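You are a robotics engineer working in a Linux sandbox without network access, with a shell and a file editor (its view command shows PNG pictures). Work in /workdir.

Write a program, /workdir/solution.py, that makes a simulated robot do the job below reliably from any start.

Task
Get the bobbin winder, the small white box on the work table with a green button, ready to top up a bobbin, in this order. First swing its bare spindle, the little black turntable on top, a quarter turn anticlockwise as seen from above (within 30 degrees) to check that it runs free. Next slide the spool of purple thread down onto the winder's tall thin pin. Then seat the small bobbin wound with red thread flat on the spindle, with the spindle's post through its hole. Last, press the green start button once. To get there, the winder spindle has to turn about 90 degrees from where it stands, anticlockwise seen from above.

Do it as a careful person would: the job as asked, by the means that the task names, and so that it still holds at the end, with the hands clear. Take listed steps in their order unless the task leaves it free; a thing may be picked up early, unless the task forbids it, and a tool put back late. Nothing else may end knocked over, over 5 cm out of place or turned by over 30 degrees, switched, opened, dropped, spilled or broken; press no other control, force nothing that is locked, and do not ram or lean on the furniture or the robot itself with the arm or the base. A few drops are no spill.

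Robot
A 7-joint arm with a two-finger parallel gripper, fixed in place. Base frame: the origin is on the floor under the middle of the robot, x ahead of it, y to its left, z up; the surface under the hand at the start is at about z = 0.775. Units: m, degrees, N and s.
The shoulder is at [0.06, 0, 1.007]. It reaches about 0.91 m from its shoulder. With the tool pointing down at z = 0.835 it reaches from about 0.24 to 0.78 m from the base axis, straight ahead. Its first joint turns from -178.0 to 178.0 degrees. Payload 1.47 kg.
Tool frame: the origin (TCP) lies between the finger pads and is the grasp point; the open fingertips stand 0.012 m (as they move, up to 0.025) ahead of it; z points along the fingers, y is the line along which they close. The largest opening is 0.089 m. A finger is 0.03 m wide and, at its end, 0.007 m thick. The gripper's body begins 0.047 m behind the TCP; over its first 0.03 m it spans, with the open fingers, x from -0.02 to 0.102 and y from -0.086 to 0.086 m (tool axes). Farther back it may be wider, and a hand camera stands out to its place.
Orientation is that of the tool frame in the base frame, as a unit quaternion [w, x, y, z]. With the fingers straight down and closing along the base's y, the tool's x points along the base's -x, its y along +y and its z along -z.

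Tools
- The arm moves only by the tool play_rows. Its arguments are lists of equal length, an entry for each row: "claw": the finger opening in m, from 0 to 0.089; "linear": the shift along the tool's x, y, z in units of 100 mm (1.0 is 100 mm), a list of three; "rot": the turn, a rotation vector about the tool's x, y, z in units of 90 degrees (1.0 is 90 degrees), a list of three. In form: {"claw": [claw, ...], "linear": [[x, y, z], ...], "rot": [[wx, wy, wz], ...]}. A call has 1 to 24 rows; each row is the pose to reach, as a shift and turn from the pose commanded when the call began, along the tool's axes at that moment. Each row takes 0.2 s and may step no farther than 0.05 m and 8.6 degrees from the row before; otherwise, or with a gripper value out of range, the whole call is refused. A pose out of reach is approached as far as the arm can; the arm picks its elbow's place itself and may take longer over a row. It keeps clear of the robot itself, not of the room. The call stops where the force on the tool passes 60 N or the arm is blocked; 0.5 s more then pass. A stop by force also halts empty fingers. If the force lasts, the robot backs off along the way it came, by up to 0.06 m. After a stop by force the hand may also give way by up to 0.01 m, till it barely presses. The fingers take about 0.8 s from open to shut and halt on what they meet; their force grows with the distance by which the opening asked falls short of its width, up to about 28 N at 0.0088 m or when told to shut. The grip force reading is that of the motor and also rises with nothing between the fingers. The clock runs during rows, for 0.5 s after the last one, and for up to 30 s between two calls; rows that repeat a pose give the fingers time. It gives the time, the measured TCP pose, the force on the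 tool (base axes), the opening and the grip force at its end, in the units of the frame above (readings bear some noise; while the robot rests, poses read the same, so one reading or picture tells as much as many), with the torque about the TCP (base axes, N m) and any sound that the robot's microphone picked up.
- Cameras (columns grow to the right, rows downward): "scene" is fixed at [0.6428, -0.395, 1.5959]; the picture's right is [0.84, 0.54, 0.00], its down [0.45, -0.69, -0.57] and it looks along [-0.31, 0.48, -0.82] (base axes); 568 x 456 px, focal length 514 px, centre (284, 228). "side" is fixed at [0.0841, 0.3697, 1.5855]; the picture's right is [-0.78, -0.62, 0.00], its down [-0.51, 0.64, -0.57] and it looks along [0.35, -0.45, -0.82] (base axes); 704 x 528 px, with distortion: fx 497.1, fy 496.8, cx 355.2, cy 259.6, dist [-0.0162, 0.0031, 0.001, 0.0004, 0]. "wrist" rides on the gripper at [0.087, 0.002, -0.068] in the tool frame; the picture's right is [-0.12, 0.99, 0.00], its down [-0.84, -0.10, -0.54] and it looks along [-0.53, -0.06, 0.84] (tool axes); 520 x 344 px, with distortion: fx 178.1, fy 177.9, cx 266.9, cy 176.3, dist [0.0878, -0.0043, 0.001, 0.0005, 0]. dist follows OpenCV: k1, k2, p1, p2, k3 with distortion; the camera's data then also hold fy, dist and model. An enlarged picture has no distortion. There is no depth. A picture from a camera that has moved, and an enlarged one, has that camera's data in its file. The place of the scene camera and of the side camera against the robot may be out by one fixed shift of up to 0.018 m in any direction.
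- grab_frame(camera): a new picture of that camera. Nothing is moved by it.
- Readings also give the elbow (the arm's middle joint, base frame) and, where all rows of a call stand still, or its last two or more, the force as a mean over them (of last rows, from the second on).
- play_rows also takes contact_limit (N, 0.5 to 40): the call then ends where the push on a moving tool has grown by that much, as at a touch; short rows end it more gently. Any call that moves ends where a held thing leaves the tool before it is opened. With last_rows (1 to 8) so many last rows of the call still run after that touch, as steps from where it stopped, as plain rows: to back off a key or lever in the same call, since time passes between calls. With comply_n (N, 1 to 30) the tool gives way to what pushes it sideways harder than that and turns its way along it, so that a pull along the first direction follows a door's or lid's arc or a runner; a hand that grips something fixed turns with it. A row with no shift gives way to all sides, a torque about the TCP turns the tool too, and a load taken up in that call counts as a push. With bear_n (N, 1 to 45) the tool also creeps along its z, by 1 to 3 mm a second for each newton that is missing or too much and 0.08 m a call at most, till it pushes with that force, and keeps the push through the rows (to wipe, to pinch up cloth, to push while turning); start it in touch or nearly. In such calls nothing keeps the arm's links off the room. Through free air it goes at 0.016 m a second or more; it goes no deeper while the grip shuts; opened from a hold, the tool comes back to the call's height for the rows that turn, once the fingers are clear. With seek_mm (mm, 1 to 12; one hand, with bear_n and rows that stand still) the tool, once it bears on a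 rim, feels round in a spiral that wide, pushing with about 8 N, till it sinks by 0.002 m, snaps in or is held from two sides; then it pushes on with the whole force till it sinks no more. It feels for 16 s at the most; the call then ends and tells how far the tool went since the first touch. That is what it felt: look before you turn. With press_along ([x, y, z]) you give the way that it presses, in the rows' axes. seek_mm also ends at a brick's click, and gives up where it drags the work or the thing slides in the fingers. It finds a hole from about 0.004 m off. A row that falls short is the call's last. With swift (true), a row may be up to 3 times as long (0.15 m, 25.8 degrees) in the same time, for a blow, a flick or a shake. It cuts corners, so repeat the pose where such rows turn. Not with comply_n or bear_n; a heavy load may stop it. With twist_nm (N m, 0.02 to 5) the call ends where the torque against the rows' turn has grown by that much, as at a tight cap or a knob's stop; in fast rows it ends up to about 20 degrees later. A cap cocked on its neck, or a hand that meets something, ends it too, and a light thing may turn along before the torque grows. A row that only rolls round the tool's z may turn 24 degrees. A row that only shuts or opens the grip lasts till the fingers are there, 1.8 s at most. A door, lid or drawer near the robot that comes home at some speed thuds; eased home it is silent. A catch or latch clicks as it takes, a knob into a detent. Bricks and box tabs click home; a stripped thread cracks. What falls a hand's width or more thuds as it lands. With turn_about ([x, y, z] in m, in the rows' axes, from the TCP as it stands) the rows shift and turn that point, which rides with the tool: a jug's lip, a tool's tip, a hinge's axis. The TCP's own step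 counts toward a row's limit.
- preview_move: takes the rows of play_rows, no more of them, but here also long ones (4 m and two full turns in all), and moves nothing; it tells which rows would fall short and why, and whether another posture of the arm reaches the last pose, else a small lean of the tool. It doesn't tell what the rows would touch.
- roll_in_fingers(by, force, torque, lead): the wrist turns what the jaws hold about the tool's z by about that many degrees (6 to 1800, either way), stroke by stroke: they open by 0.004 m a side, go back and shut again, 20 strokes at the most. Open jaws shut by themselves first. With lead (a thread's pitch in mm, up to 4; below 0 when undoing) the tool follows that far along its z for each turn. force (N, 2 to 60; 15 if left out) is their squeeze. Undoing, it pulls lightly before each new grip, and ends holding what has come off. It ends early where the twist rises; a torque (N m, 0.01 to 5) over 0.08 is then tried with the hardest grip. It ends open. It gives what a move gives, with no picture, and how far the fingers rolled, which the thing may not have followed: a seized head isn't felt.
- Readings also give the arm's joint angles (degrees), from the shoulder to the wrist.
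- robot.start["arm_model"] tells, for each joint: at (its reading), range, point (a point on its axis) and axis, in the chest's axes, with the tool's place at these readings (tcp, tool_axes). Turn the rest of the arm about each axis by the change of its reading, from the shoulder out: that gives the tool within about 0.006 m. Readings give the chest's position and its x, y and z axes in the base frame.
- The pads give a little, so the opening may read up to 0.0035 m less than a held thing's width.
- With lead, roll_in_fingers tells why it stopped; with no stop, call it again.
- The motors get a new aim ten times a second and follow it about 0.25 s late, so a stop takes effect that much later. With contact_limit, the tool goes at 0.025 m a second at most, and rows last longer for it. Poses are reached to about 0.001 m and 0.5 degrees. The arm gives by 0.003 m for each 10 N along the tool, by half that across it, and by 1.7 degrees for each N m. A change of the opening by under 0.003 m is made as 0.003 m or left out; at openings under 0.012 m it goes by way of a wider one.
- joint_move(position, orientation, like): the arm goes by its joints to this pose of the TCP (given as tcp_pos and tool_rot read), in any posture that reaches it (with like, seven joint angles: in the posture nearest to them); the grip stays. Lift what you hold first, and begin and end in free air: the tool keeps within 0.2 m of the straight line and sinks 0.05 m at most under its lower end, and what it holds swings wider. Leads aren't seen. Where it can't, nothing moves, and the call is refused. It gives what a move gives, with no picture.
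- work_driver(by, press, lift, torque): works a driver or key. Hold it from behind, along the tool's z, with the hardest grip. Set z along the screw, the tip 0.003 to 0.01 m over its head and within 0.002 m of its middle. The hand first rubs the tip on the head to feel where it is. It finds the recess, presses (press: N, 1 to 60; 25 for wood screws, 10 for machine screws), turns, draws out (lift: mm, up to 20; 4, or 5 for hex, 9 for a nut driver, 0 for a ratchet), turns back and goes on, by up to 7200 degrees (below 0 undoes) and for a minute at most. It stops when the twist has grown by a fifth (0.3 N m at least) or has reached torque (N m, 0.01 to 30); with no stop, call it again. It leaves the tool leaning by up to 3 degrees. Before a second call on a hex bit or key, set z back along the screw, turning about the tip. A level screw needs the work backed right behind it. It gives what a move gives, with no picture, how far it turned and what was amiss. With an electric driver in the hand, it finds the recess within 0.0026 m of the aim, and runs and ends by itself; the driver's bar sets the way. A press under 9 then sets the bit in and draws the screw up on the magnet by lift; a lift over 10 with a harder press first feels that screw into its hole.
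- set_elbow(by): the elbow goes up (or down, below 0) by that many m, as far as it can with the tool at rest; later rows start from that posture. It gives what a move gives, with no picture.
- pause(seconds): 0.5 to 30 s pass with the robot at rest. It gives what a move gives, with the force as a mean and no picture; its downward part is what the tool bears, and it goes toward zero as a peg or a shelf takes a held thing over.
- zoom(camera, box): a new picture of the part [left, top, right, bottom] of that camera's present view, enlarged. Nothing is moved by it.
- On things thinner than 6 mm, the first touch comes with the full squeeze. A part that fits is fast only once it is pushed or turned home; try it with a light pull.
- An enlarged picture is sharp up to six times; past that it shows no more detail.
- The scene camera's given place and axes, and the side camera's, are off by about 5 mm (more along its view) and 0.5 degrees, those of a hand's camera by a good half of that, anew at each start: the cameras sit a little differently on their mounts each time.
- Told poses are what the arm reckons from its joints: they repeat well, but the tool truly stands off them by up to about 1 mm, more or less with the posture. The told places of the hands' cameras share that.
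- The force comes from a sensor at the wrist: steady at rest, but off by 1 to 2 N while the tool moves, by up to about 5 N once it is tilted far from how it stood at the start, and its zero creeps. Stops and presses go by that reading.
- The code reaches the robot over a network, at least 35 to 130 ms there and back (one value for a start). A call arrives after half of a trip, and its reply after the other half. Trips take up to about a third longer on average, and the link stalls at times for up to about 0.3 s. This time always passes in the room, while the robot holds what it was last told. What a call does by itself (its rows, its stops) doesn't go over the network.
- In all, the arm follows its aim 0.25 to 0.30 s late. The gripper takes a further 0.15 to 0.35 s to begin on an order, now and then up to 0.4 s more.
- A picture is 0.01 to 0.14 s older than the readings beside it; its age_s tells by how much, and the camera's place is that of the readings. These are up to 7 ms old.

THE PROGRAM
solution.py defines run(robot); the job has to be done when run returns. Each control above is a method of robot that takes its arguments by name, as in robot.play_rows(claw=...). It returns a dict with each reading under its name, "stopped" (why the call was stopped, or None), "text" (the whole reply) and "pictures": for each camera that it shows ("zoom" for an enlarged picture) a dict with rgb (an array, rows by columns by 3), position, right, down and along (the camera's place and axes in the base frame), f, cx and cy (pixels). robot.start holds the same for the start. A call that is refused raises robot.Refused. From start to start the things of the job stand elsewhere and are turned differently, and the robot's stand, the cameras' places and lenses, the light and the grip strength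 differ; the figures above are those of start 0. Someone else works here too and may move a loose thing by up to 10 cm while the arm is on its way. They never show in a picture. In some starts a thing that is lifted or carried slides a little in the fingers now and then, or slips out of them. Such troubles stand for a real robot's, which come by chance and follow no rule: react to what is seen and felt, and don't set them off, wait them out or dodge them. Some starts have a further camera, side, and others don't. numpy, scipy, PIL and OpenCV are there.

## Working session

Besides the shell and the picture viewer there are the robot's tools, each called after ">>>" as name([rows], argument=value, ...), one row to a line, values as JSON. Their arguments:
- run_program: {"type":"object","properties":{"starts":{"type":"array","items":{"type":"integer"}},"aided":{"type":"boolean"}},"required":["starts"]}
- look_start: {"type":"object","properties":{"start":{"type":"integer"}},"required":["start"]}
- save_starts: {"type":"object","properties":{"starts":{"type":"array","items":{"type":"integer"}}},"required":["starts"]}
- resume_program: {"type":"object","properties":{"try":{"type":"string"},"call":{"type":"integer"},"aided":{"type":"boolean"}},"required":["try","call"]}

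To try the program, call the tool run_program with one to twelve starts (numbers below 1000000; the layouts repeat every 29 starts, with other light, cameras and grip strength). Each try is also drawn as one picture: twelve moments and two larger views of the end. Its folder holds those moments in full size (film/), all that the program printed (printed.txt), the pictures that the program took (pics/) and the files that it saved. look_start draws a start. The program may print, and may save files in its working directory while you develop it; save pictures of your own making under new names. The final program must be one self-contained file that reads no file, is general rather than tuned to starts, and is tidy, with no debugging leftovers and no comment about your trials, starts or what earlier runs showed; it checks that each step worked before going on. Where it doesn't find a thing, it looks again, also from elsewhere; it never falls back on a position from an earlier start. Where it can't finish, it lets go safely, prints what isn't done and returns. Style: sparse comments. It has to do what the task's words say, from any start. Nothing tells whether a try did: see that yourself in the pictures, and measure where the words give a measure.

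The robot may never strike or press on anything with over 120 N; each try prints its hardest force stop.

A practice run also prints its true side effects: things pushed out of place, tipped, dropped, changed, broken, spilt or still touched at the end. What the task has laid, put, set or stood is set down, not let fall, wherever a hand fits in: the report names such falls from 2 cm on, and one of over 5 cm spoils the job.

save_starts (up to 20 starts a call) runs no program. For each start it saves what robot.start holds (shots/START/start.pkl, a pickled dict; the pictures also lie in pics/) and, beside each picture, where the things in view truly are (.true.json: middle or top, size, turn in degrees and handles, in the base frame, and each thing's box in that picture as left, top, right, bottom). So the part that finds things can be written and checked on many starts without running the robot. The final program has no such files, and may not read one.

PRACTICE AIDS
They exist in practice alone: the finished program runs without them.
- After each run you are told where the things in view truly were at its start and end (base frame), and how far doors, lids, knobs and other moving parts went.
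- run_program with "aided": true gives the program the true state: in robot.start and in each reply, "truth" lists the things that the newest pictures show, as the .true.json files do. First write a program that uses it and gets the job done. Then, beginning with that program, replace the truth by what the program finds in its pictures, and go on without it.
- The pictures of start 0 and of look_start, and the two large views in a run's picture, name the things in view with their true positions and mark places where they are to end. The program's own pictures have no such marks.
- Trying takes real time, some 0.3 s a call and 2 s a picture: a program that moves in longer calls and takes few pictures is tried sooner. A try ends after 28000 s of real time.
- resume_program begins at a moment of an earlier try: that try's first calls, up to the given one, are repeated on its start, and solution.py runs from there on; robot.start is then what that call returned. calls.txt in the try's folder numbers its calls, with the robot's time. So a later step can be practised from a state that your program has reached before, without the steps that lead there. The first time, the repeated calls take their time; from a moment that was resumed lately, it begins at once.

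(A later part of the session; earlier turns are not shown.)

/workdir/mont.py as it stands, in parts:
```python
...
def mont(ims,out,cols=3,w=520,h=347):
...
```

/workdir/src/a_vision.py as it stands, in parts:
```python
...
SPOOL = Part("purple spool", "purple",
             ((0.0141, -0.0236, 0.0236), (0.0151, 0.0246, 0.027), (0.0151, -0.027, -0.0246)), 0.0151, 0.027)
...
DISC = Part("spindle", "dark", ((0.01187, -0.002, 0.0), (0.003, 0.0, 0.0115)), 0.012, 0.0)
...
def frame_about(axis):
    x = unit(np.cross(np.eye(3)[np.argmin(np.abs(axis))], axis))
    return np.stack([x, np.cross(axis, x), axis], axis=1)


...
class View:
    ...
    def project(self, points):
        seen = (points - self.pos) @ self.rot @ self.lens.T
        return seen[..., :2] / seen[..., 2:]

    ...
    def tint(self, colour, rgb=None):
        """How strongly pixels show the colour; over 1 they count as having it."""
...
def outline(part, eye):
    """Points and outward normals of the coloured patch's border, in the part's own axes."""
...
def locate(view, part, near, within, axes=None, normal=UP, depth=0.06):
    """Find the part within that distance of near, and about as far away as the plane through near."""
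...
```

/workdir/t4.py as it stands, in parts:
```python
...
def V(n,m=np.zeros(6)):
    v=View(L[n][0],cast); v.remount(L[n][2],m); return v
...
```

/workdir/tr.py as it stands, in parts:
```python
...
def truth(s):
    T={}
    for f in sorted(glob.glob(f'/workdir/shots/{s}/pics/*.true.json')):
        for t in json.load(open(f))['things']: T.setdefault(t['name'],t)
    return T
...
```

```bash
cd /workdir && ls && cat src/a_vision.py
```

```text
explib.py
mont.py
pics
runs
short.sh
shots
solution.py
src
start0
t0.py
t1.py
t2.py
t3.py
t4.py
tr.py
v0.py
"""Ready the bobbin winder: turn its spindle, put on the spool, seat the bobbin, press start."""
import itertools
from collections import namedtuple

import cv2
import numpy as np
from scipy.optimize import least_squares
from scipy.spatial import cKDTree
from scipy.spatial.transform import Rotation

UP = np.array([0.0, 0.0, 1.0])
norm = np.linalg.norm

# A part is a stack of drums (radius, from, to) on one axis; the first drum has the colour.
Part = namedtuple("Part", "name colour drums radius half")
SPOOL = Part("purple spool", "purple",
             ((0.0141, -0.0236, 0.0236), (0.0151, 0.0246, 0.027), (0.0151, -0.027, -0.0246)), 0.0151, 0.027)
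BOBBIN = Part("red bobbin", "red",
              ((0.00935, -0.00466, 0.00466), (0.01013, 0.00466, 0.00585), (0.01013, -0.00585, -0.00466)),
              0.0102, 0.00585)
DISC = Part("spindle", "dark", ((0.01187, -0.002, 0.0), (0.003, 0.0, 0.0115)), 0.012, 0.0)
BUTTON = Part("start button", "green", ((0.009, -0.005, 0.0),), 0.009, 0.0)

# Heights on the winder count from the top of the spindle's disc.
FOOT, DECK, BUTTON_TOP, POST_TOP, PIN_TOP = -0.0473, -0.0023, 0.003, 0.011, 0.0432
BUTTON_PLACE, PIN_PLACE = -0.027 - 0.045j, -0.095j
PIN_RADIUS = 0.0025
USUAL_TABLE_HEIGHT = 0.75


class Failed(Exception):
    """A step cannot be done."""


class Slipped(Failed):
    """The held part has left the fingers."""


def unit(v):
    return v / np.maximum(norm(v, axis=-1, keepdims=True), 1e-12)


def wrap(degrees):
    return (degrees + 180.0) % 360.0 - 180.0


def bearing(v):
    return np.degrees(np.arctan2(v[1], v[0]))


def towards(degrees):
    return np.array([np.cos(np.radians(degrees)), np.sin(np.radians(degrees)), 0.0])


def apart(a, b):
    """Distance as seen from above."""
    return norm((a - b)[..., :2], axis=-1)


def frame_about(axis):
    x = unit(np.cross(np.eye(3)[np.argmin(np.abs(axis))], axis))
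    return np.stack([x, np.cross(axis, x), axis], axis=1)


# ---------------------------------------------------------------- seeing

class Fix(namedtuple("Fix", "part centre axis view")):
    """Where one view shows a part."""

    @property
    def tilt(self):
        return np.degrees(np.arccos(min(1.0, abs(self.axis[2]))))

    def at_height(self, z):
        return self.view.meet(self.view.project(self.centre), z * UP)


class View:
    """A picture without distortion, with the pose of its camera."""

    def __init__(self, picture, cast=0.0):
        self.rgb = np.ascontiguousarray(picture["rgb"])
        self.cast = cast
        self.pos = np.array(picture["position"], float)
        self.rot = np.stack([picture["right"], picture["down"], picture["along"]], axis=1).astype(float)
        self.f = picture["f"]
        self.lens = np.array([[self.f, 0, picture["cx"] - 0.5],
                              [0, picture.get("fy", self.f), picture["cy"] - 0.5], [0, 0, 1]])
        self.size = self.rgb.shape[1::-1]
        self.dist = np.array(picture.get("dist", np.zeros(5)), float)
        if self.dist.any():
            maps = cv2.initUndistortRectifyMap(self.lens, self.dist, None, self.lens, self.size, cv2.CV_32FC1)
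            self.rgb = cv2.remap(np.maximum(self.rgb, 1), *maps, cv2.INTER_LINEAR)
        self.smooth = cv2.GaussianBlur(self.rgb.astype(np.float32), (0, 0), 0.9)

    def remount(self, tool, mount):
        """Shift and turn the camera by mount, given in the tool's axes."""
        self.pos = self.pos + tool @ mount[:3]
        self.rot = Rotation.from_rotvec(tool @ mount[3:]).as_matrix() @ self.rot

    def project(self, points):
        seen = (points - self.pos) @ self.rot @ self.lens.T
        return seen[..., :2] / seen[..., 2:]

    def rays(self, pixels):
        flat = (pixels - self.lens[:2, 2]) / np.diag(self.lens)[:2]
        return np.concatenate([flat, np.ones_like(flat[..., :1])], axis=-1) @ self.rot.T

    def meet(self, pixels, point, normal=UP):
        """Where the pixels' rays meet the plane through point."""
        rays = self.rays(pixels)
        return self.pos + rays * np.expand_dims((point - self.pos) @ normal / (rays @ normal), -1)

    def scale(self, point):
        """Pixels for each metre at that point."""
        return self.f / ((point - self.pos) @ self.rot[:, 2])

    def sample(self, pixels):
        pixels = pixels.astype(np.float32)
        return cv2.remap(self.smooth, pixels[..., 0], pixels[..., 1], cv2.INTER_LINEAR,
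                         borderMode=cv2.BORDER_REPLICATE)

    def tint(self, colour, rgb=None):
        """How strongly pixels show the colour; over 1 they count as having it."""
        r, g, b = np.moveaxis(np.log((self.smooth if rgb is None else rgb) + 10.0) - self.cast, -1, 0)
        if colour == "purple":
            return np.minimum.reduce([(r - g) / 0.09, (b - g) / 0.22, (b - r + 0.3) / 0.2])
        if colour == "red":
            return np.minimum((r - g) / 0.38, (r - b) / 0.3)
        if colour == "green":
            return np.minimum((g - r) / 0.18, (g - b) / 0.07)
        return (np.log(np.median(self.smooth[::4, ::4]) + 10.0) - (r + g + b) / 3) / 0.7


def colour_cast(picture):
    logs = np.log(picture["rgb"][::3, ::3].reshape(-1, 3) + 10.0)
    light = logs.mean(axis=1, keepdims=True)
    return np.median((logs - light)[light[:, 0] > np.median(light)], axis=0)


def blobs(mask):
    """The pixels of each connected patch."""
    count, labels, stats, _ = cv2.connectedComponentsWithStats(mask.astype(np.uint8))
    for label in range(1, count):
        left, top, width, height, area = stats[label]
        if area > 2:
            yield np.argwhere(labels[top:top + height, left:left + width] == label)[:, ::-1] + [left, top]


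def first_drum(part, eye, rays):
    """Which drum each ray meets first, or -1; in the part's own axes."""
    a = (rays[:, :2] ** 2).sum(axis=1) + 1e-15
    b = rays[:, :2] @ eye[:2]
    entries = []
    for radius, low, high in part.drums:
        square = b * b - a * (eye[:2] @ eye[:2] - radius ** 2)
        root = np.sqrt(np.abs(square))
        ends = (np.array([[low], [high]]) - eye[2]) / (rays[:, 2] + 1e-15)
        enter, leave = np.maximum((-b - root) / a, ends.min(axis=0)), np.minimum((root - b) / a, ends.max(axis=0))
        entries.append(np.where((square > 0) & (enter < leave), enter, np.inf))
    return np.where(np.isfinite(np.min(entries, axis=0)), np.argmin(entries, axis=0), -1)


def outline(part, eye):
    """Points and outward normals of the coloured patch's border, in the part's own axes."""
    points, tangents, owners = [], [], []
    angles = np.linspace(0, 2 * np.pi, 96, endpoint=False)
    ring = np.stack([np.cos(angles), np.sin(angles), 0 * angles], axis=1)
    for index, (radius, low, high) in enumerate(part.drums):
        lines = [(ring * radius + UP * z, np.cross(UP, ring)) for z in (low, high)]
        heights = np.arange(low + 0.0007, high - 0.0005, 0.0008)[:, None]
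        graze = np.degrees(np.arccos(radius / max(radius, norm(eye[:2]))))
        lines += [(towards(bearing(eye) + side) * radius + UP * heights, UP + 0 * heights) for side in (-graze, graze)]
        for line, tangent in lines:
            points.append(line)
            tangents.append(tangent)
            owners += [index] * len(line)
    points = np.concatenate(points)
    normals = unit(np.cross(np.concatenate(tangents), points - eye))
    one, other = (first_drum(part, eye, points + normals * step - eye) for step in (1e-4, -1e-4))
    normals[one == 0] *= -1
    border = ((one == 0) != (other == 0)) & ((one == owners) | (other == owners))
    return points[border], normals[border]


def find_edges(view, part, points, normals, reach):
    """Search across each border point for the edge at which the part's colour ends."""
    pixels = view.project(points)
    across = (view.project(points + normals * 1e-4) - pixels) / 1e-4
    scale = norm(across, axis=1, keepdims=True)
    across = across / scale
    span, pad = int(reach * scale.mean()) + 2, max(3, int(0.17 * part.radius * scale.mean()))
    rgb = view.sample(pixels[:, None] + across[:, None] * np.arange(-span - pad, span + pad + 1)[:, None])
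    total = np.cumsum(np.clip(view.tint(part.colour, rgb), -1.0, 2.5), axis=1)
    steps = np.arange(2 * span + 1) + pad
    drop = (2 * total[:, steps] - total[:, steps - pad] - total[:, steps + pad]) / pad
    slope = norm(rgb[:, steps + 1] - rgb[:, steps - 1], axis=2)
    strength = slope / (rgb[:, steps].mean(axis=2) + 25.0) * np.clip(drop, 0.0, 1.0)
    rows = np.arange(len(points))
    best = np.clip(strength.argmax(axis=1), 1, 2 * span - 1)
    for _ in range(2):
        best = np.clip(best + np.argmax([slope[rows, best + k] for k in (-1, 0, 1)], axis=0) - 1, 1, 2 * span - 1)
    before, peak, after = (slope[rows, best + k] for k in (-1, 0, 1))
    found = (peak > 5) & (peak >= before) & (peak >= after) & (drop[rows, best] > 0.3)
    offset = best - span + np.clip((after - before) / np.maximum(4 * peak - 2 * before - 2 * after, 1e-6), -0.5, 0.5)
    return pixels + across * offset[:, None], across / scale, found


def refine(view, part, centre, axis=UP, reach=0.003):
    """Fit the part's outline to the picture's edges; its known size gives the range."""
    grain = max(0.00015, 0.7 / view.scale(centre))
    stiffness = 0.002 if part.half else 10.0
    for width in np.geomspace(reach, 3 * grain, 6):
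        frame = frame_about(axis)
        points, normals = (v @ frame.T for v in outline(part, (view.pos - centre) @ frame))
        if len(points) < 20 or not 100 < view.scale(centre) < 40000:
            return None
        edges, across, found = find_edges(view, part, points + centre, normals, width)
        if found.sum() < 15:
            return None
        points, edges, across = points[found], edges[found], across[found]

        def misses(x):
            return ((view.project(centre + x[:3] + points + np.cross(frame[:, :2] @ x[3:], points)) - edges)
                    * across).sum(axis=1)

        miss, step = misses(np.zeros(5)), np.zeros(5)
        slopes = np.stack([(misses(row * 1e-6) - miss) / 1e-6 for row in np.eye(5)], axis=1)
        damping = np.diag([0.01, 0.01, 0.01, stiffness, stiffness]) ** 2
        for _ in range(12):
            weighted = slopes.T / (1 + ((miss + slopes @ step) / (0.5 * width)) ** 2) ** 2
            step = -np.linalg.solve(weighted @ slopes + damping, weighted @ miss)
        fitting = (np.abs(misses(step)) < 2 * grain).sum() / len(found)
        centre, axis = centre + step[:3], unit(axis + np.cross(frame[:, :2] @ step[3:], axis))
    return Fix(part, centre, axis, view) if fitting > 0.45 else None


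def first_guesses(view, part, pixels, middle, axes):
    """Poses that lay the part's coloured patch over these pixels, the best first."""
    extent = 1.9 * np.hypot(part.radius, part.half) * view.scale(middle)
    steps = np.linspace(-extent, extent, 64)
    grid = np.stack(np.meshgrid(steps, steps), axis=-1).reshape(-1, 2) + pixels.mean(axis=0)
    seen = cKDTree(pixels).query(grid, distance_upper_bound=0.75)[0] < 1
    guesses = []
    for axis in axes:
        frame, centre = frame_about(axis), middle
        for _ in range(3):
            drawn = first_drum(part, (view.pos - centre) @ frame, view.rays(grid) @ frame) == 0
            if drawn.any():
                centre = centre + middle - view.meet(grid[drawn].mean(axis=0), middle, view.rot[:, 2])
        guesses.append(((drawn & seen).sum() / max(1, (drawn | seen).sum()), centre, axis))
    return [guess[1:] for guess in sorted(guesses, key=lambda guess: -guess[0])[:3] if guess[0] > 0.35]


def locate(view, part, near, within, axes=None, normal=UP, depth=0.06):
    """Find the part within that distance of near, and about as far away as the plane through near."""
    if axes is None:
        axes = [UP] + [towards(a) for a in range(0, 180, 15) if part.half]
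    area = 4 * part.radius * (part.half or part.radius)
    patches = [(view.meet(pixels.mean(axis=0), near, normal), pixels) for pixels in blobs(view.tint(part.colour) > 1)]
    for middle, pixels in sorted(patches, key=lambda patch: norm(patch[0] - near)):
        if norm(middle - near) > within + part.radius + part.half:
            break
        if not 0.1 < len(pixels) / view.scale(middle) ** 2 / area < 2.6:
            continue
        for centre, axis in first_guesses(view, part, pixels, middle, axes):
            centre = view.meet(view.project(centre), near, normal)
            fix = refine(view, part, centre, axis, 0.35 * part.radius)
            if fix and abs((fix.centre - near) @ normal) < depth + 0.03 * norm(middle - view.pos):
                return fix
    return None


def likely_places(view, part, height):
    """Lone patches of the part's colour and size in a wide view, the likeliest first."""
    tint = view.tint(part.colour, view.rgb)
    mask = view.tint(part.colour) > 0.6
    area = 4 * part.radius * (part.half or part.radius)
    places = []
    for pixels in blobs(mask):
        place = view.meet(pixels.mean(axis=0), height * UP)
        if view.scale(place) < 0 or not 0.2 < norm(place[:2]) < 0.95:
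            continue
        size = len(pixels) / view.scale(place) ** 2 / area
        left, top = np.maximum(pixels.mean(axis=0) - 0.03 * view.scale(place), 0).astype(int)
        side = int(0.06 * view.scale(place)) + 1
        alone = len(pixels) / max(len(pixels), mask[top:top + side, left:left + side].sum())
        strength = min(1.5, np.percentile(tint[pixels[:, 1], pixels[:, 0]], 80))
        if 0.08 < size < 2.6:
            places.append((alone * strength * min(1.0, size / 0.5, 1.3 / size), place))
    return [place for score, place in sorted(places, key=lambda item: -item[0]) if score > 0.1]


def locate_winder(view, near, within):
    """The start button and the spindle, if both show, the right distance apart."""
    button = locate(view, BUTTON, near, within)
    if not button:
        return None
    place = button.at_height(near[2])
    disc = locate(view, DISC, place - BUTTON_TOP * UP, abs(BUTTON_PLACE))
    if disc and abs(apart(disc.at_height(near[2] - BUTTON_TOP), place) / abs(BUTTON_PLACE) - 1) < 0.2:
        return button, disc
    return None


def locate_pin(views, foot):
    """Where, round foot, the views show both flanks of an upright pin; None if they don't."""
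    steps = np.arange(-0.005, 0.0051, 0.0002)
    places = foot + np.stack(np.meshgrid(steps, steps, [0.0]), axis=-1).reshape(-1, 3)
    heights = np.linspace(0.004, PIN_TOP - DECK - 0.003, 40)[:, None] * UP
    flanks = []
    for view, side in itertools.product(views, (-1, 1)):
        out = side * unit(np.cross(UP, foot - view.pos))
        inner, outer = (view.sample(view.project(places[:, None] + heights + out * (PIN_RADIUS + step)))
                        for step in (-0.0004, 0.0003))
        flanks.append(np.minimum(np.abs(np.log((inner + 10) / (outer + 10))).mean(axis=2), 0.15).mean(axis=1))
    contrast = np.exp(np.log(np.array(flanks) + 1e-4).mean(axis=0))
    if contrast.max() < 2.5 * np.median(contrast):
        return None
    return places[contrast > 0.9 * contrast.max()].mean(axis=0)


def solve_mount(fixes, tools):
    """From views of one point, how the hand camera sits off its told pose, and the point."""
    def misses(x):
        out = [x[3:6] / 0.003, x[6:9] / 0.005, x[9:] / 0.02]
        for fix, tool in zip(fixes, tools):
            sight = Rotation.from_rotvec(tool @ x[6:9]).apply(fix.centre - fix.view.pos) * (1 + x[9])
            miss = fix.view.pos + tool @ x[3:6] + sight - x[:3]
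            out.append(miss @ frame_about(unit(sight)) / [0.0002, 0.0002, 0.025 * sight @ sight])
        return np.concatenate(out)

    start = least_squares(misses, np.concatenate([fixes[0].centre, np.zeros(7)])).x
    solved = least_squares(misses, start, loss="soft_l1", f_scale=1.5).x
    return solved[3:9], solved[:3]


def sweep_heights(ref, others, table, lowest):
    """Plane-sweep stereo: the points in space that make the edges of the view ref."""
    def warp(image, view, z):
        plane = np.eye(3) + np.outer(ref.pos - view.pos, UP) / (z - ref.pos[2])
        return cv2.warpPerspective(image, view.lens @ view.rot.T @ plane @ ref.rot @ np.linalg.inv(ref.lens),
                                   ref.size, flags=cv2.INTER_LINEAR | cv2.WARP_INVERSE_MAP)

    def levels(view, gain=0.0):
        inside = cv2.erode(view.rgb.max(axis=2), np.ones((7, 7), np.uint8)) > 0
        logs = np.clip(80 * np.log(view.smooth / 20 + 1) + 25 + gain, 1, 255)
        return (logs * (inside | ~view.dist.any())[..., None]).astype(np.uint8)

    base, images = levels(ref), []
    for view in others:
        laid = warp(levels(view), view, table)
        shared = (laid[..., 0] > 20) & (base[..., 0] > 20)
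        images.append(levels(view, np.median(base[shared] - laid[shared].astype(float), axis=0) if shared.any() else 0))
    baseline = np.median([norm(view.pos - ref.pos) for view in others])
    heights = ref.pos[2] - 1 / np.arange(1 / (ref.pos[2] - lowest), 1 / 0.19, 0.8 / (ref.f * baseline))
    slope = cv2.morphologyEx(base, cv2.MORPH_GRADIENT, np.ones((3, 3), np.uint8)).max(axis=2)
    edge = (slope > 6) & (cv2.erode(base[..., 0], np.ones((5, 5), np.uint8), borderValue=0) > 0)
    costs = []
    for z in heights:
        each = [cv2.blur(np.minimum(cv2.transform(cv2.absdiff(warp(image, view, z), base), np.ones((1, 3))), 60) * 4,
                         (5, 5))[edge] for image, view in zip(images, others)]
        costs.append(np.sum(each, axis=0, dtype=np.int16) - np.max(each, axis=0))
    costs = np.array(costs)
    best, least = costs.argmin(axis=0), costs.min(axis=0)
    rival = np.where(np.abs(np.arange(len(heights))[:, None] - best) > 5, costs, 999).min(axis=0)
    sure = (rival > 1.2 * least + 18) & (least < 260) & (best > 0) & (best < len(heights) - 1)
    planes = np.full(edge.shape, -99, np.int16)
    planes[edge] = np.where(sure, best, -99)
    cv2.filterSpeckles(planes, -99, 8, 1)
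    rays = ref.rays(np.argwhere(planes >= 0)[:, ::-1].astype(float))
    return ref.pos + rays * ((heights[planes[planes >= 0]] - ref.pos[2]) / rays[:, 2])[:, None]


def stereo_points(views, table, lowest):
    """The points on which at least two of the views' sweeps agree."""
    clouds = [sweep_heights(ref, [view for view in views if view is not ref], table, lowest) for ref in views]
    pixel = (views[0].pos[2] - table) / views[0].f * np.array([1.5, 1.5, 4.0])
    trees = [cKDTree(cloud / pixel) for cloud in clouds]
    points = np.concatenate(clouds)
    votes = sum(np.isfinite(tree.query(points / pixel, distance_upper_bound=1.0)[0]).astype(int) for tree in trees)
    return points[votes >= 3]
```

```bash
cd /workdir && cat t4.py && cat explib.py && cat tr.py && cat mont.py && ls runs shots
```

```text
exec(open('src/a_vision.py').read())
import pickle,time
np.set_printoptions(suppress=True,linewidth=200,precision=2)
from tr import start
cast=colour_cast(start(0)['pictures']['wrist'])
L={n:(c,p,R) for n,c,p,R,*_ in pickle.load(open('runs/003_start0/log.pkl','rb'))}
def V(n,m=np.zeros(6)):
    v=View(L[n][0],cast); v.remount(L[n][2],m); return v
sp=np.array([.643,-.044,.795])
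t=time.time(); F=[locate(V(f'sp{i}'),DISC,sp,.02) for i in range(9)]; T=[L[f'sp{i}'][2] for i in range(9)]; print(time.time()-t)
for idx in [(1,2,3,5,8),(0,2,4,5,6,7),range(9)]:
    m,X=solve_mount([F[i] for i in idx],[T[i] for i in idx]); print(m*1000,X*1000)
for i in range(9): print(i,(locate(V(f'sp{i}',m),DISC,sp,.02).centre-X)*1000)
for part,g,names in [(SPOOL,[.323,.036,.775],['so0','so1','so2','so3']),(BOBBIN,[.346,.232,.754],['bo0','bo1','bo2','bo3'])]:
    for n in names:
        f=locate(V(n,m),part,np.array(g),.03); print(n,f and (f.centre*1000,f.tilt.round(1),(f.centre-L[n][1])@L[n][2]*1000))
for part,names in [(SPOOL,['so4']),(BOBBIN,['bo4','bo5','bo6','bo7'])]:
    for n in names:
        f=locate(V(n,m),part,L[n][1]-UP*.021,.01); print(n,f and (f.centre*1000,f.tilt.round(1),(f.centre-L[n][1])@L[n][2]*1000))
for idx in [(0,1),(0,4),(1,4),(2,3,4),range(5)]:
    p=locate_pin([V(f'pin{i}',m) for i in idx],np.array([.645,-.139,.793])); print(idx,None if p is None else p*1000)
import numpy as np, pickle, cv2
from scipy.spatial.transform import Rotation as Rot
np.set_printoptions(suppress=True,linewidth=200)
def quatR(q): return Rot.from_quat([q[1],q[2],q[3],q[0]]).as_matrix()
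def att(h,lean=0):
    return Rot.from_euler('z',h,degrees=True).as_matrix()@np.diag([1.,-1,-1])@Rot.from_euler('y',lean,degrees=True).as_matrix()
def wrap(a): return (a+180)%360-180
def az(p): return np.degrees(np.arctan2(p[1],p[0]-.06))
def hl(R): return np.degrees(np.arctan2(R[0,1],-R[1,1])), np.degrees(np.arctan2(R[2,0],-R[2,2]))
def proj(c,P):
    d=np.atleast_2d(P)-c['position']; z=d@c['along']; x=d@c['right']/z; y=d@c['down']/z
    if 'dist' in c:
        k1,k2,p1,p2,k3=c['dist']; r=x*x+y*y; s=1+k1*r+k2*r*r+k3*r**3
        x,y=x*s+2*p1*x*y+p2*(r+2*x*x),y*s+p1*(r+2*y*y)+2*p2*x*y
    return np.stack([c['f']*x+c['cx'],c.get('fy',c['f'])*y+c['cy']],1)
class Arm:
    def __init__(s,robot):
        s.r=robot; s.log=[]; s.upd(robot.start); s.claw=0.089
        c=robot.start['pictures'].get('wrist') or robot.grab_frame(camera='wrist')['pictures']['wrist']; s.c0=c
        s.cp=s.R.T@(c['position']-s.p); s.cR=s.R.T@np.stack([c['right'],c['down'],c['along']],1)
    def upd(s,d):
        s.d=d; s.p=np.array(d['tcp_pos']); s.R=quatR(d['tool_rot'])
    def cam(s):
        c=dict(s.c0); c['position']=s.p+s.R@s.cp; c['right'],c['down'],c['along']=(s.R@s.cR).T; return c
    def show(s,tag,p,R):
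        d=s.d; ex=[k for k in d if k not in s.r.start and k not in ('truth',"joints allow a turn about the tool's z of")]
        print(tag,'t',d['time'],s.p,'err',np.round((s.p-p)*1000,1),np.round(Rot.from_matrix(s.R.T@R).as_rotvec(degrees=True),1),'F',d['wrist_force'],d['moment'],d['grip_width'],d['grasp_force'],np.round(d['joint angles']).astype(int),d['stopped'] or '',{k:d[k] for k in ex} or '')
    def go(s,p,h=None,lean=None,claw=None,step=.04,hold=0,tag='go',**kw):
        h0,l0=hl(s.R); h=h0 if h is None else h; lean=l0 if lean is None else lean; s.claw=s.claw if claw is None else claw
        p=np.array(p,float); p0=s.p; f0=wrap(h0-az(p0)); f0+=360*round((-s.d['joint angles'][6]-f0)/360); f1=wrap(h-az(p))
        h0=f0+az(p0); h=f1+az(p)
        n=int(max(1,np.ceil(np.linalg.norm(p-p0)/step),np.ceil(np.hypot(h-h0,lean-l0)/7.5)))
        P=[(p0+(p-p0)*k,att(h0+(h-h0)*k,l0+(lean-l0)*k)) for k in list(np.arange(1,n+1)/n)+[1]*hold]
        for i in range(0,len(P),24):
            Q=P[i:i+24]
            d=s.r.play_rows(claw=[s.claw]*len(Q),linear=[(s.R.T@(q-s.p)*10).tolist() for q,_ in Q],rot=[(Rot.from_matrix(s.R.T@R).as_rotvec(degrees=True)/90).tolist() for _,R in Q],**kw)
            s.upd(d)
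            if d['stopped']: break
        if tag: s.show(tag,p,P[-1][1])
        return d
    def rel(s,v,n=1,claw=None,hold=0,tag='rel',turn=0,**kw):
        s.claw=s.claw if claw is None else claw; f=list(np.arange(1,n+1)/n)+[1]*hold; p=s.p+v; R=s.R
        d=s.r.play_rows(claw=[s.claw]*len(f),linear=[(s.R.T@np.array(v)*10*k).tolist() for k in f],rot=[[0,0,turn*k/90] for k in f],**kw); s.upd(d); s.show(tag,p,R); return d
    def zoom(s,P,rad,name,cam='wrist'):
        c=s.cam() if cam=='wrist' else s.r.start['pictures'][cam]
        u=proj(c,P)[0]; h=rad*c['f']/((np.array(P)-c['position'])@c['along'])
        d=s.r.zoom(camera=cam,box=[int(u[0]-h),int(u[1]-h),int(u[0]+h),int(u[1]+h)])
        z=d['pictures']['zoom']; s.log.append((name,z,s.p,s.R,d.get('truth'))); cv2.imwrite(name+'.png',z['rgb'][:,:,::-1]); return d
    def grab(s,name,cam='wrist'):
        d=s.r.grab_frame(camera=cam); z=d['pictures'][cam]; s.log.append((name,z,s.p,s.R,d.get('truth'))); cv2.imwrite(name+'.png',z['rgb'][:,:,::-1]); return d
def things(d):
    T={}
    for t in d['truth']: T.setdefault(t['name'],t)
    return T
import json,glob,pickle,os
def truth(s):
    T={}
    for f in sorted(glob.glob(f'/workdir/shots/{s}/pics/*.true.json')):
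        for t in json.load(open(f))['things']: T.setdefault(t['name'],t)
    return T
def start(s): return pickle.load(open(f'/workdir/shots/{s}/start.pkl','rb'))
import sys,cv2,numpy as np
def mont(ims,out,cols=3,w=520,h=347):
    r=[]
    for im in ims:
        if isinstance(im,str): im=cv2.imread(im)
        s=min(w/im.shape[1],h/im.shape[0]); im=cv2.resize(im,None,fx=s,fy=s,interpolation=cv2.INTER_AREA if s<1 else cv2.INTER_CUBIC)[:h,:w]
        if im.ndim==2: im=cv2.cvtColor(im,cv2.COLOR_GRAY2BGR)
        c=np.zeros((h,w,3),np.uint8); c[:im.shape[0],:im.shape[1]]=im; r.append(c)
    while len(r)%cols: r.append(np.zeros((h,w,3),np.uint8))
    cv2.imwrite(out,np.vstack([np.hstack(r[i:i+cols]) for i in range(0,len(r),cols)]))
if __name__=='__main__': mont(sys.argv[2:],'/workdir/pics/m.png',int(sys.argv[1]))
runs:
002_start0
003_start0
004_start0
005_start0
006_start11
006_start3

shots:
0
1
10
11
12
13
14
2
29
3
30
31
32
33
34
35
36
37
38
39
4
40
41
42
43
5
58
59
6
60
61
62
7
8
9
```

```bash
cd /workdir && cat > t5.py <<'E'
exec(open('t4.py').read().split("t=time.time()")[0])
from mont import mont
ims=[]
for i in range(9):
    v=V(f'sp{i}'); f=locate(v,DISC,sp,.02); print(i,f and f.centre*1000)
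    ims.append(v.rgb[:,:,::-1].copy()); 
    t=v.tint('dark'); 
    if f is None: ims.append(np.clip(t*100,0,255).astype(np.uint8))
mont(ims,'pics/m.png',4,390,258)
E
python3 t5.py
```

```text
0 [642.07 -40.64 797.23]
1 [639.97 -42.17 797.22]
2 [641.26 -46.73 796.46]
3 [646.11 -45.51 796.49]
4 [646.2  -43.04 796.74]
5 None
6 [646.11 -42.31 797.23]
7 [646.03 -42.33 796.63]
8 [646.03 -43.17 796.77]
```

View /workdir/pics/m.png

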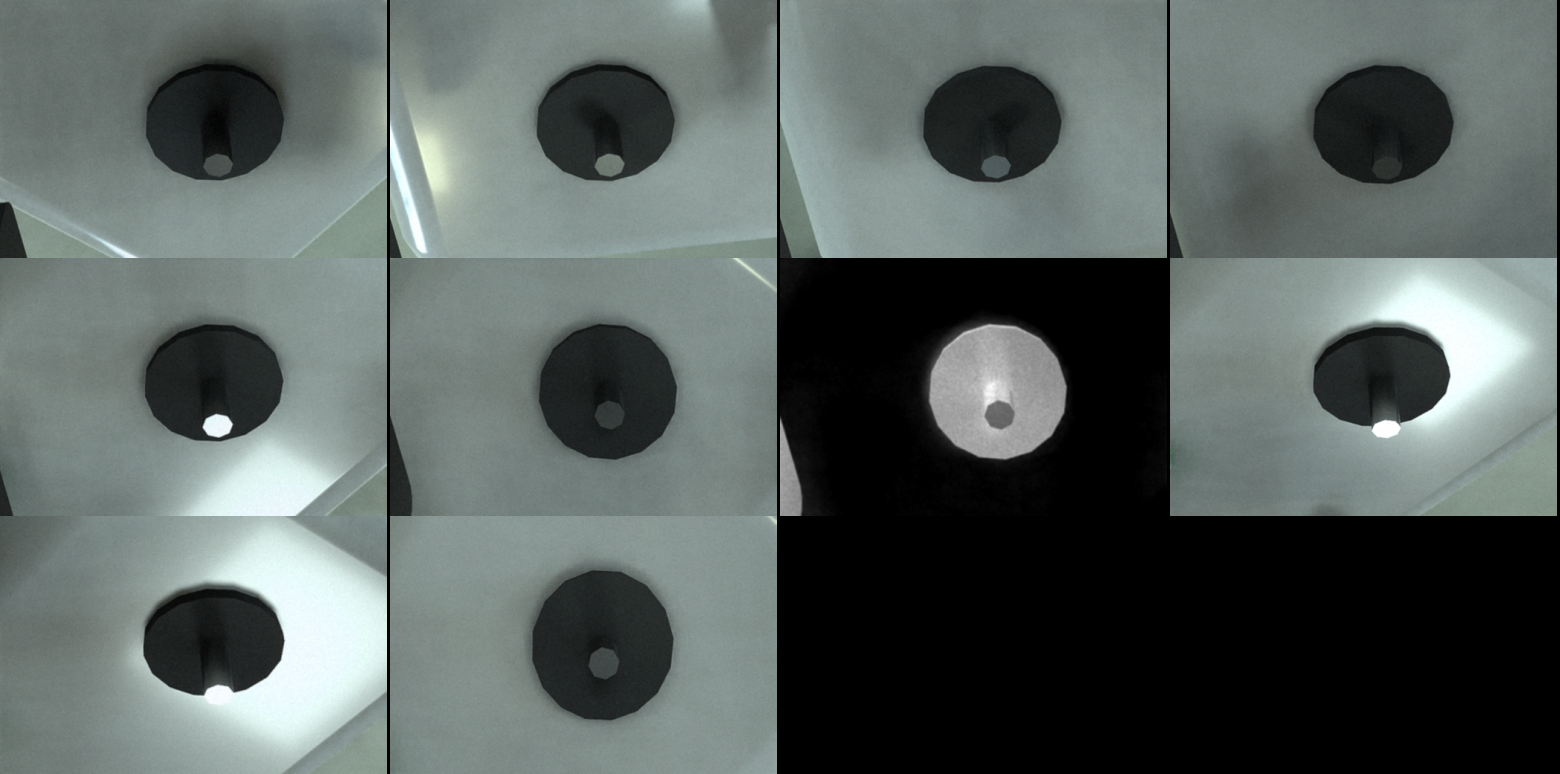

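```bash
cd /workdir && python3 - <<'E'
s=open('src/a_vision.py').read()
s=s.replace("for index, (radius, low, high) in enumerate(part.drums):\n        lines","for index, (radius, low, high) in enumerate(part.drums[:1] if part is DISC else part.drums):\n        lines")
open('src/a_vision.py','w').write(s)
E
python3 t4.py
```

```text
0.2284400463104248
[ 1.77 -2.61  1.34 -0.24 -0.24  4.08] [642.99 -43.77 795.31]
[ 2.89 -2.58  0.91  2.88 -2.39  0.24] [643.1  -43.74 794.8 ]
[ 2.37 -2.63  1.57  0.16 -3.99  3.29] [643.02 -43.74 795.23]
0 [-0.29 -0.38  0.89]
1 [-0.09 -0.39  0.88]
2 [ 0.23 -0.06  0.11]
3 [0.15 0.21 0.15]
4 [-0.32  0.02  0.43]
5 [-0.09 -0.09  0.11]
6 [0.01 0.44 0.29]
7 [-0.64  0.64  0.58]
8 [-0.23 -0.07  0.12]
so0 (array([323.51,  35.3 , 773.51]), np.float64(0.4), array([  1.57,   1.97, 122.18]))
so1 (array([323.53,  36.05, 775.25]), np.float64(1.0), array([-0.34,  0.24, 64.65]))
so2 (array([323.44,  37.08, 776.52]), np.float64(2.3), array([ 1.68,  0.24, 18.68]))
so3 (array([323.41,  38.48, 778.27]), np.float64(3.2), array([ 2.68, -0.  , 16.83]))
bo0 (array([346.71, 232.33, 754.21]), np.float64(0.4), array([ 1.13,  0.12, 98.99]))
bo1 (array([346.84, 232.71, 754.86]), np.float64(0.4), array([ 1.24,  1.55, 43.43]))
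bo2 (array([346.77, 232.94, 754.58]), np.float64(0.5), array([ 0.41,  0.98, 20.92]))
bo3 (array([345.94, 232.67, 754.2 ]), np.float64(0.4), array([ 0.04,  0.15, 21.3 ]))
so4 (array([322.61,  38.23, 882.75]), np.float64(2.9), array([ 2.05, -0.05, 17.65]))
bo4 (array([345.75, 232.07, 853.39]), np.float64(0.6), array([-0.23,  0.15, 21.01]))
bo5 (array([644.24, -44.77, 820.92]), np.float64(0.5), array([-0.57,  0.24, 22.08]))
bo6 (array([642.94, -43.73, 812.01]), np.float64(0.6), array([-0.06, -0.03, 21.39]))
bo7 (array([640.41, -43.15, 804.43]), np.float64(0.4), array([-0.25,  0.07, 21.57]))
(0, 1) [ 645.07 -138.56  793.  ]
(0, 4) [ 644.9 -138.4  793. ]
(1, 4) [ 645.03 -138.43  793.  ]
(2, 3, 4) [ 644.85 -138.47  793.  ]
range(0, 5) [ 644.98 -138.55  793.  ]
```

```bash
cd /workdir && cat > dbg.py <<'E'
def draw(v,f,im=None):
    im=v.rgb[:,:,::-1].copy() if im is None else im
    if f is None: return im
    fr=frame_about(f.axis); P,_=outline(f.part,(v.pos-f.centre)@fr)
    for u in v.project(P@fr.T+f.centre): cv2.circle(im,(int(u[0]*16),int(u[1]*16)),12,(0,255,255),-1,cv2.LINE_AA,4)
    return im
E
cat > t5.py <<'E'
exec(open('t4.py').read().split("t=time.time()")[0]); exec(open('dbg.py').read())
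from mont import mont
from tr import truth
print({k:truth(0)[k] for k in truth(0) if 'spool' in k or 'bobbin' in k})
m=np.array([1.7,-2.6,1.3,-.5,0,4.6])/1000
ims=[]
for n in ['so0','so1','so2','so3']:
    v=V(n,m); f=locate(v,SPOOL,np.array([.323,.036,.775]),.03); ims.append(draw(v,f))
mont(ims,'pics/m.png',2,780,516)
E
python3 t5.py
```

```text
{'thread spool': {'name': 'thread spool', 'centre': [0.323, 0.036, 0.775], 'size': [0.031, 0.03, 0.054], 'yaw': 49.0, 'tilt': 0, 'foot_top_z': [0.748, 0.802], 'box': [261, 230, 278, 259]}, 'winder spool pin': {'name': 'winder spool pin', 'top': [0.645, -0.139, 0.793], 'size': [0.036, 0.036], 'yaw': -179.0}, 'wound bobbin': {'name': 'wound bobbin', 'centre': [0.346, 0.232, 0.754], 'size': [0.02, 0.02, 0.012], 'yaw': -96.0, 'tilt': 0, 'foot_top_z': [0.748, 0.76], 'box': [326, 183, 336, 194]}, 'winder bobbin seat': {'name': 'winder bobbin seat', 'top': [0.643, -0.044, 0.795], 'size': [0.026, 0.026], 'yaw': -179.0}, 'bobbin winder plug': {'name': 'bobbin winder plug', 'centre': [0.538, -0.301, 0.813], 'size': [0.032, 0.036, 0.045], 'yaw': 91.0, 'tilt': 0, 'foot_top_z': [0.791, 0.836]}, 'bobbin winder cord': {'name': 'bobbin winder cord', 'centre': [0.662, -0.266, 0.79], 'corners': [[0.708, -0.295, 0.778], [0.727, -0.266, 0.778], [0.645, -0.174, 0.782], [0.567, -0.301, 0.823]], 'top_z': 0.829, 'box': [362, 437, 374, 456]}}
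```

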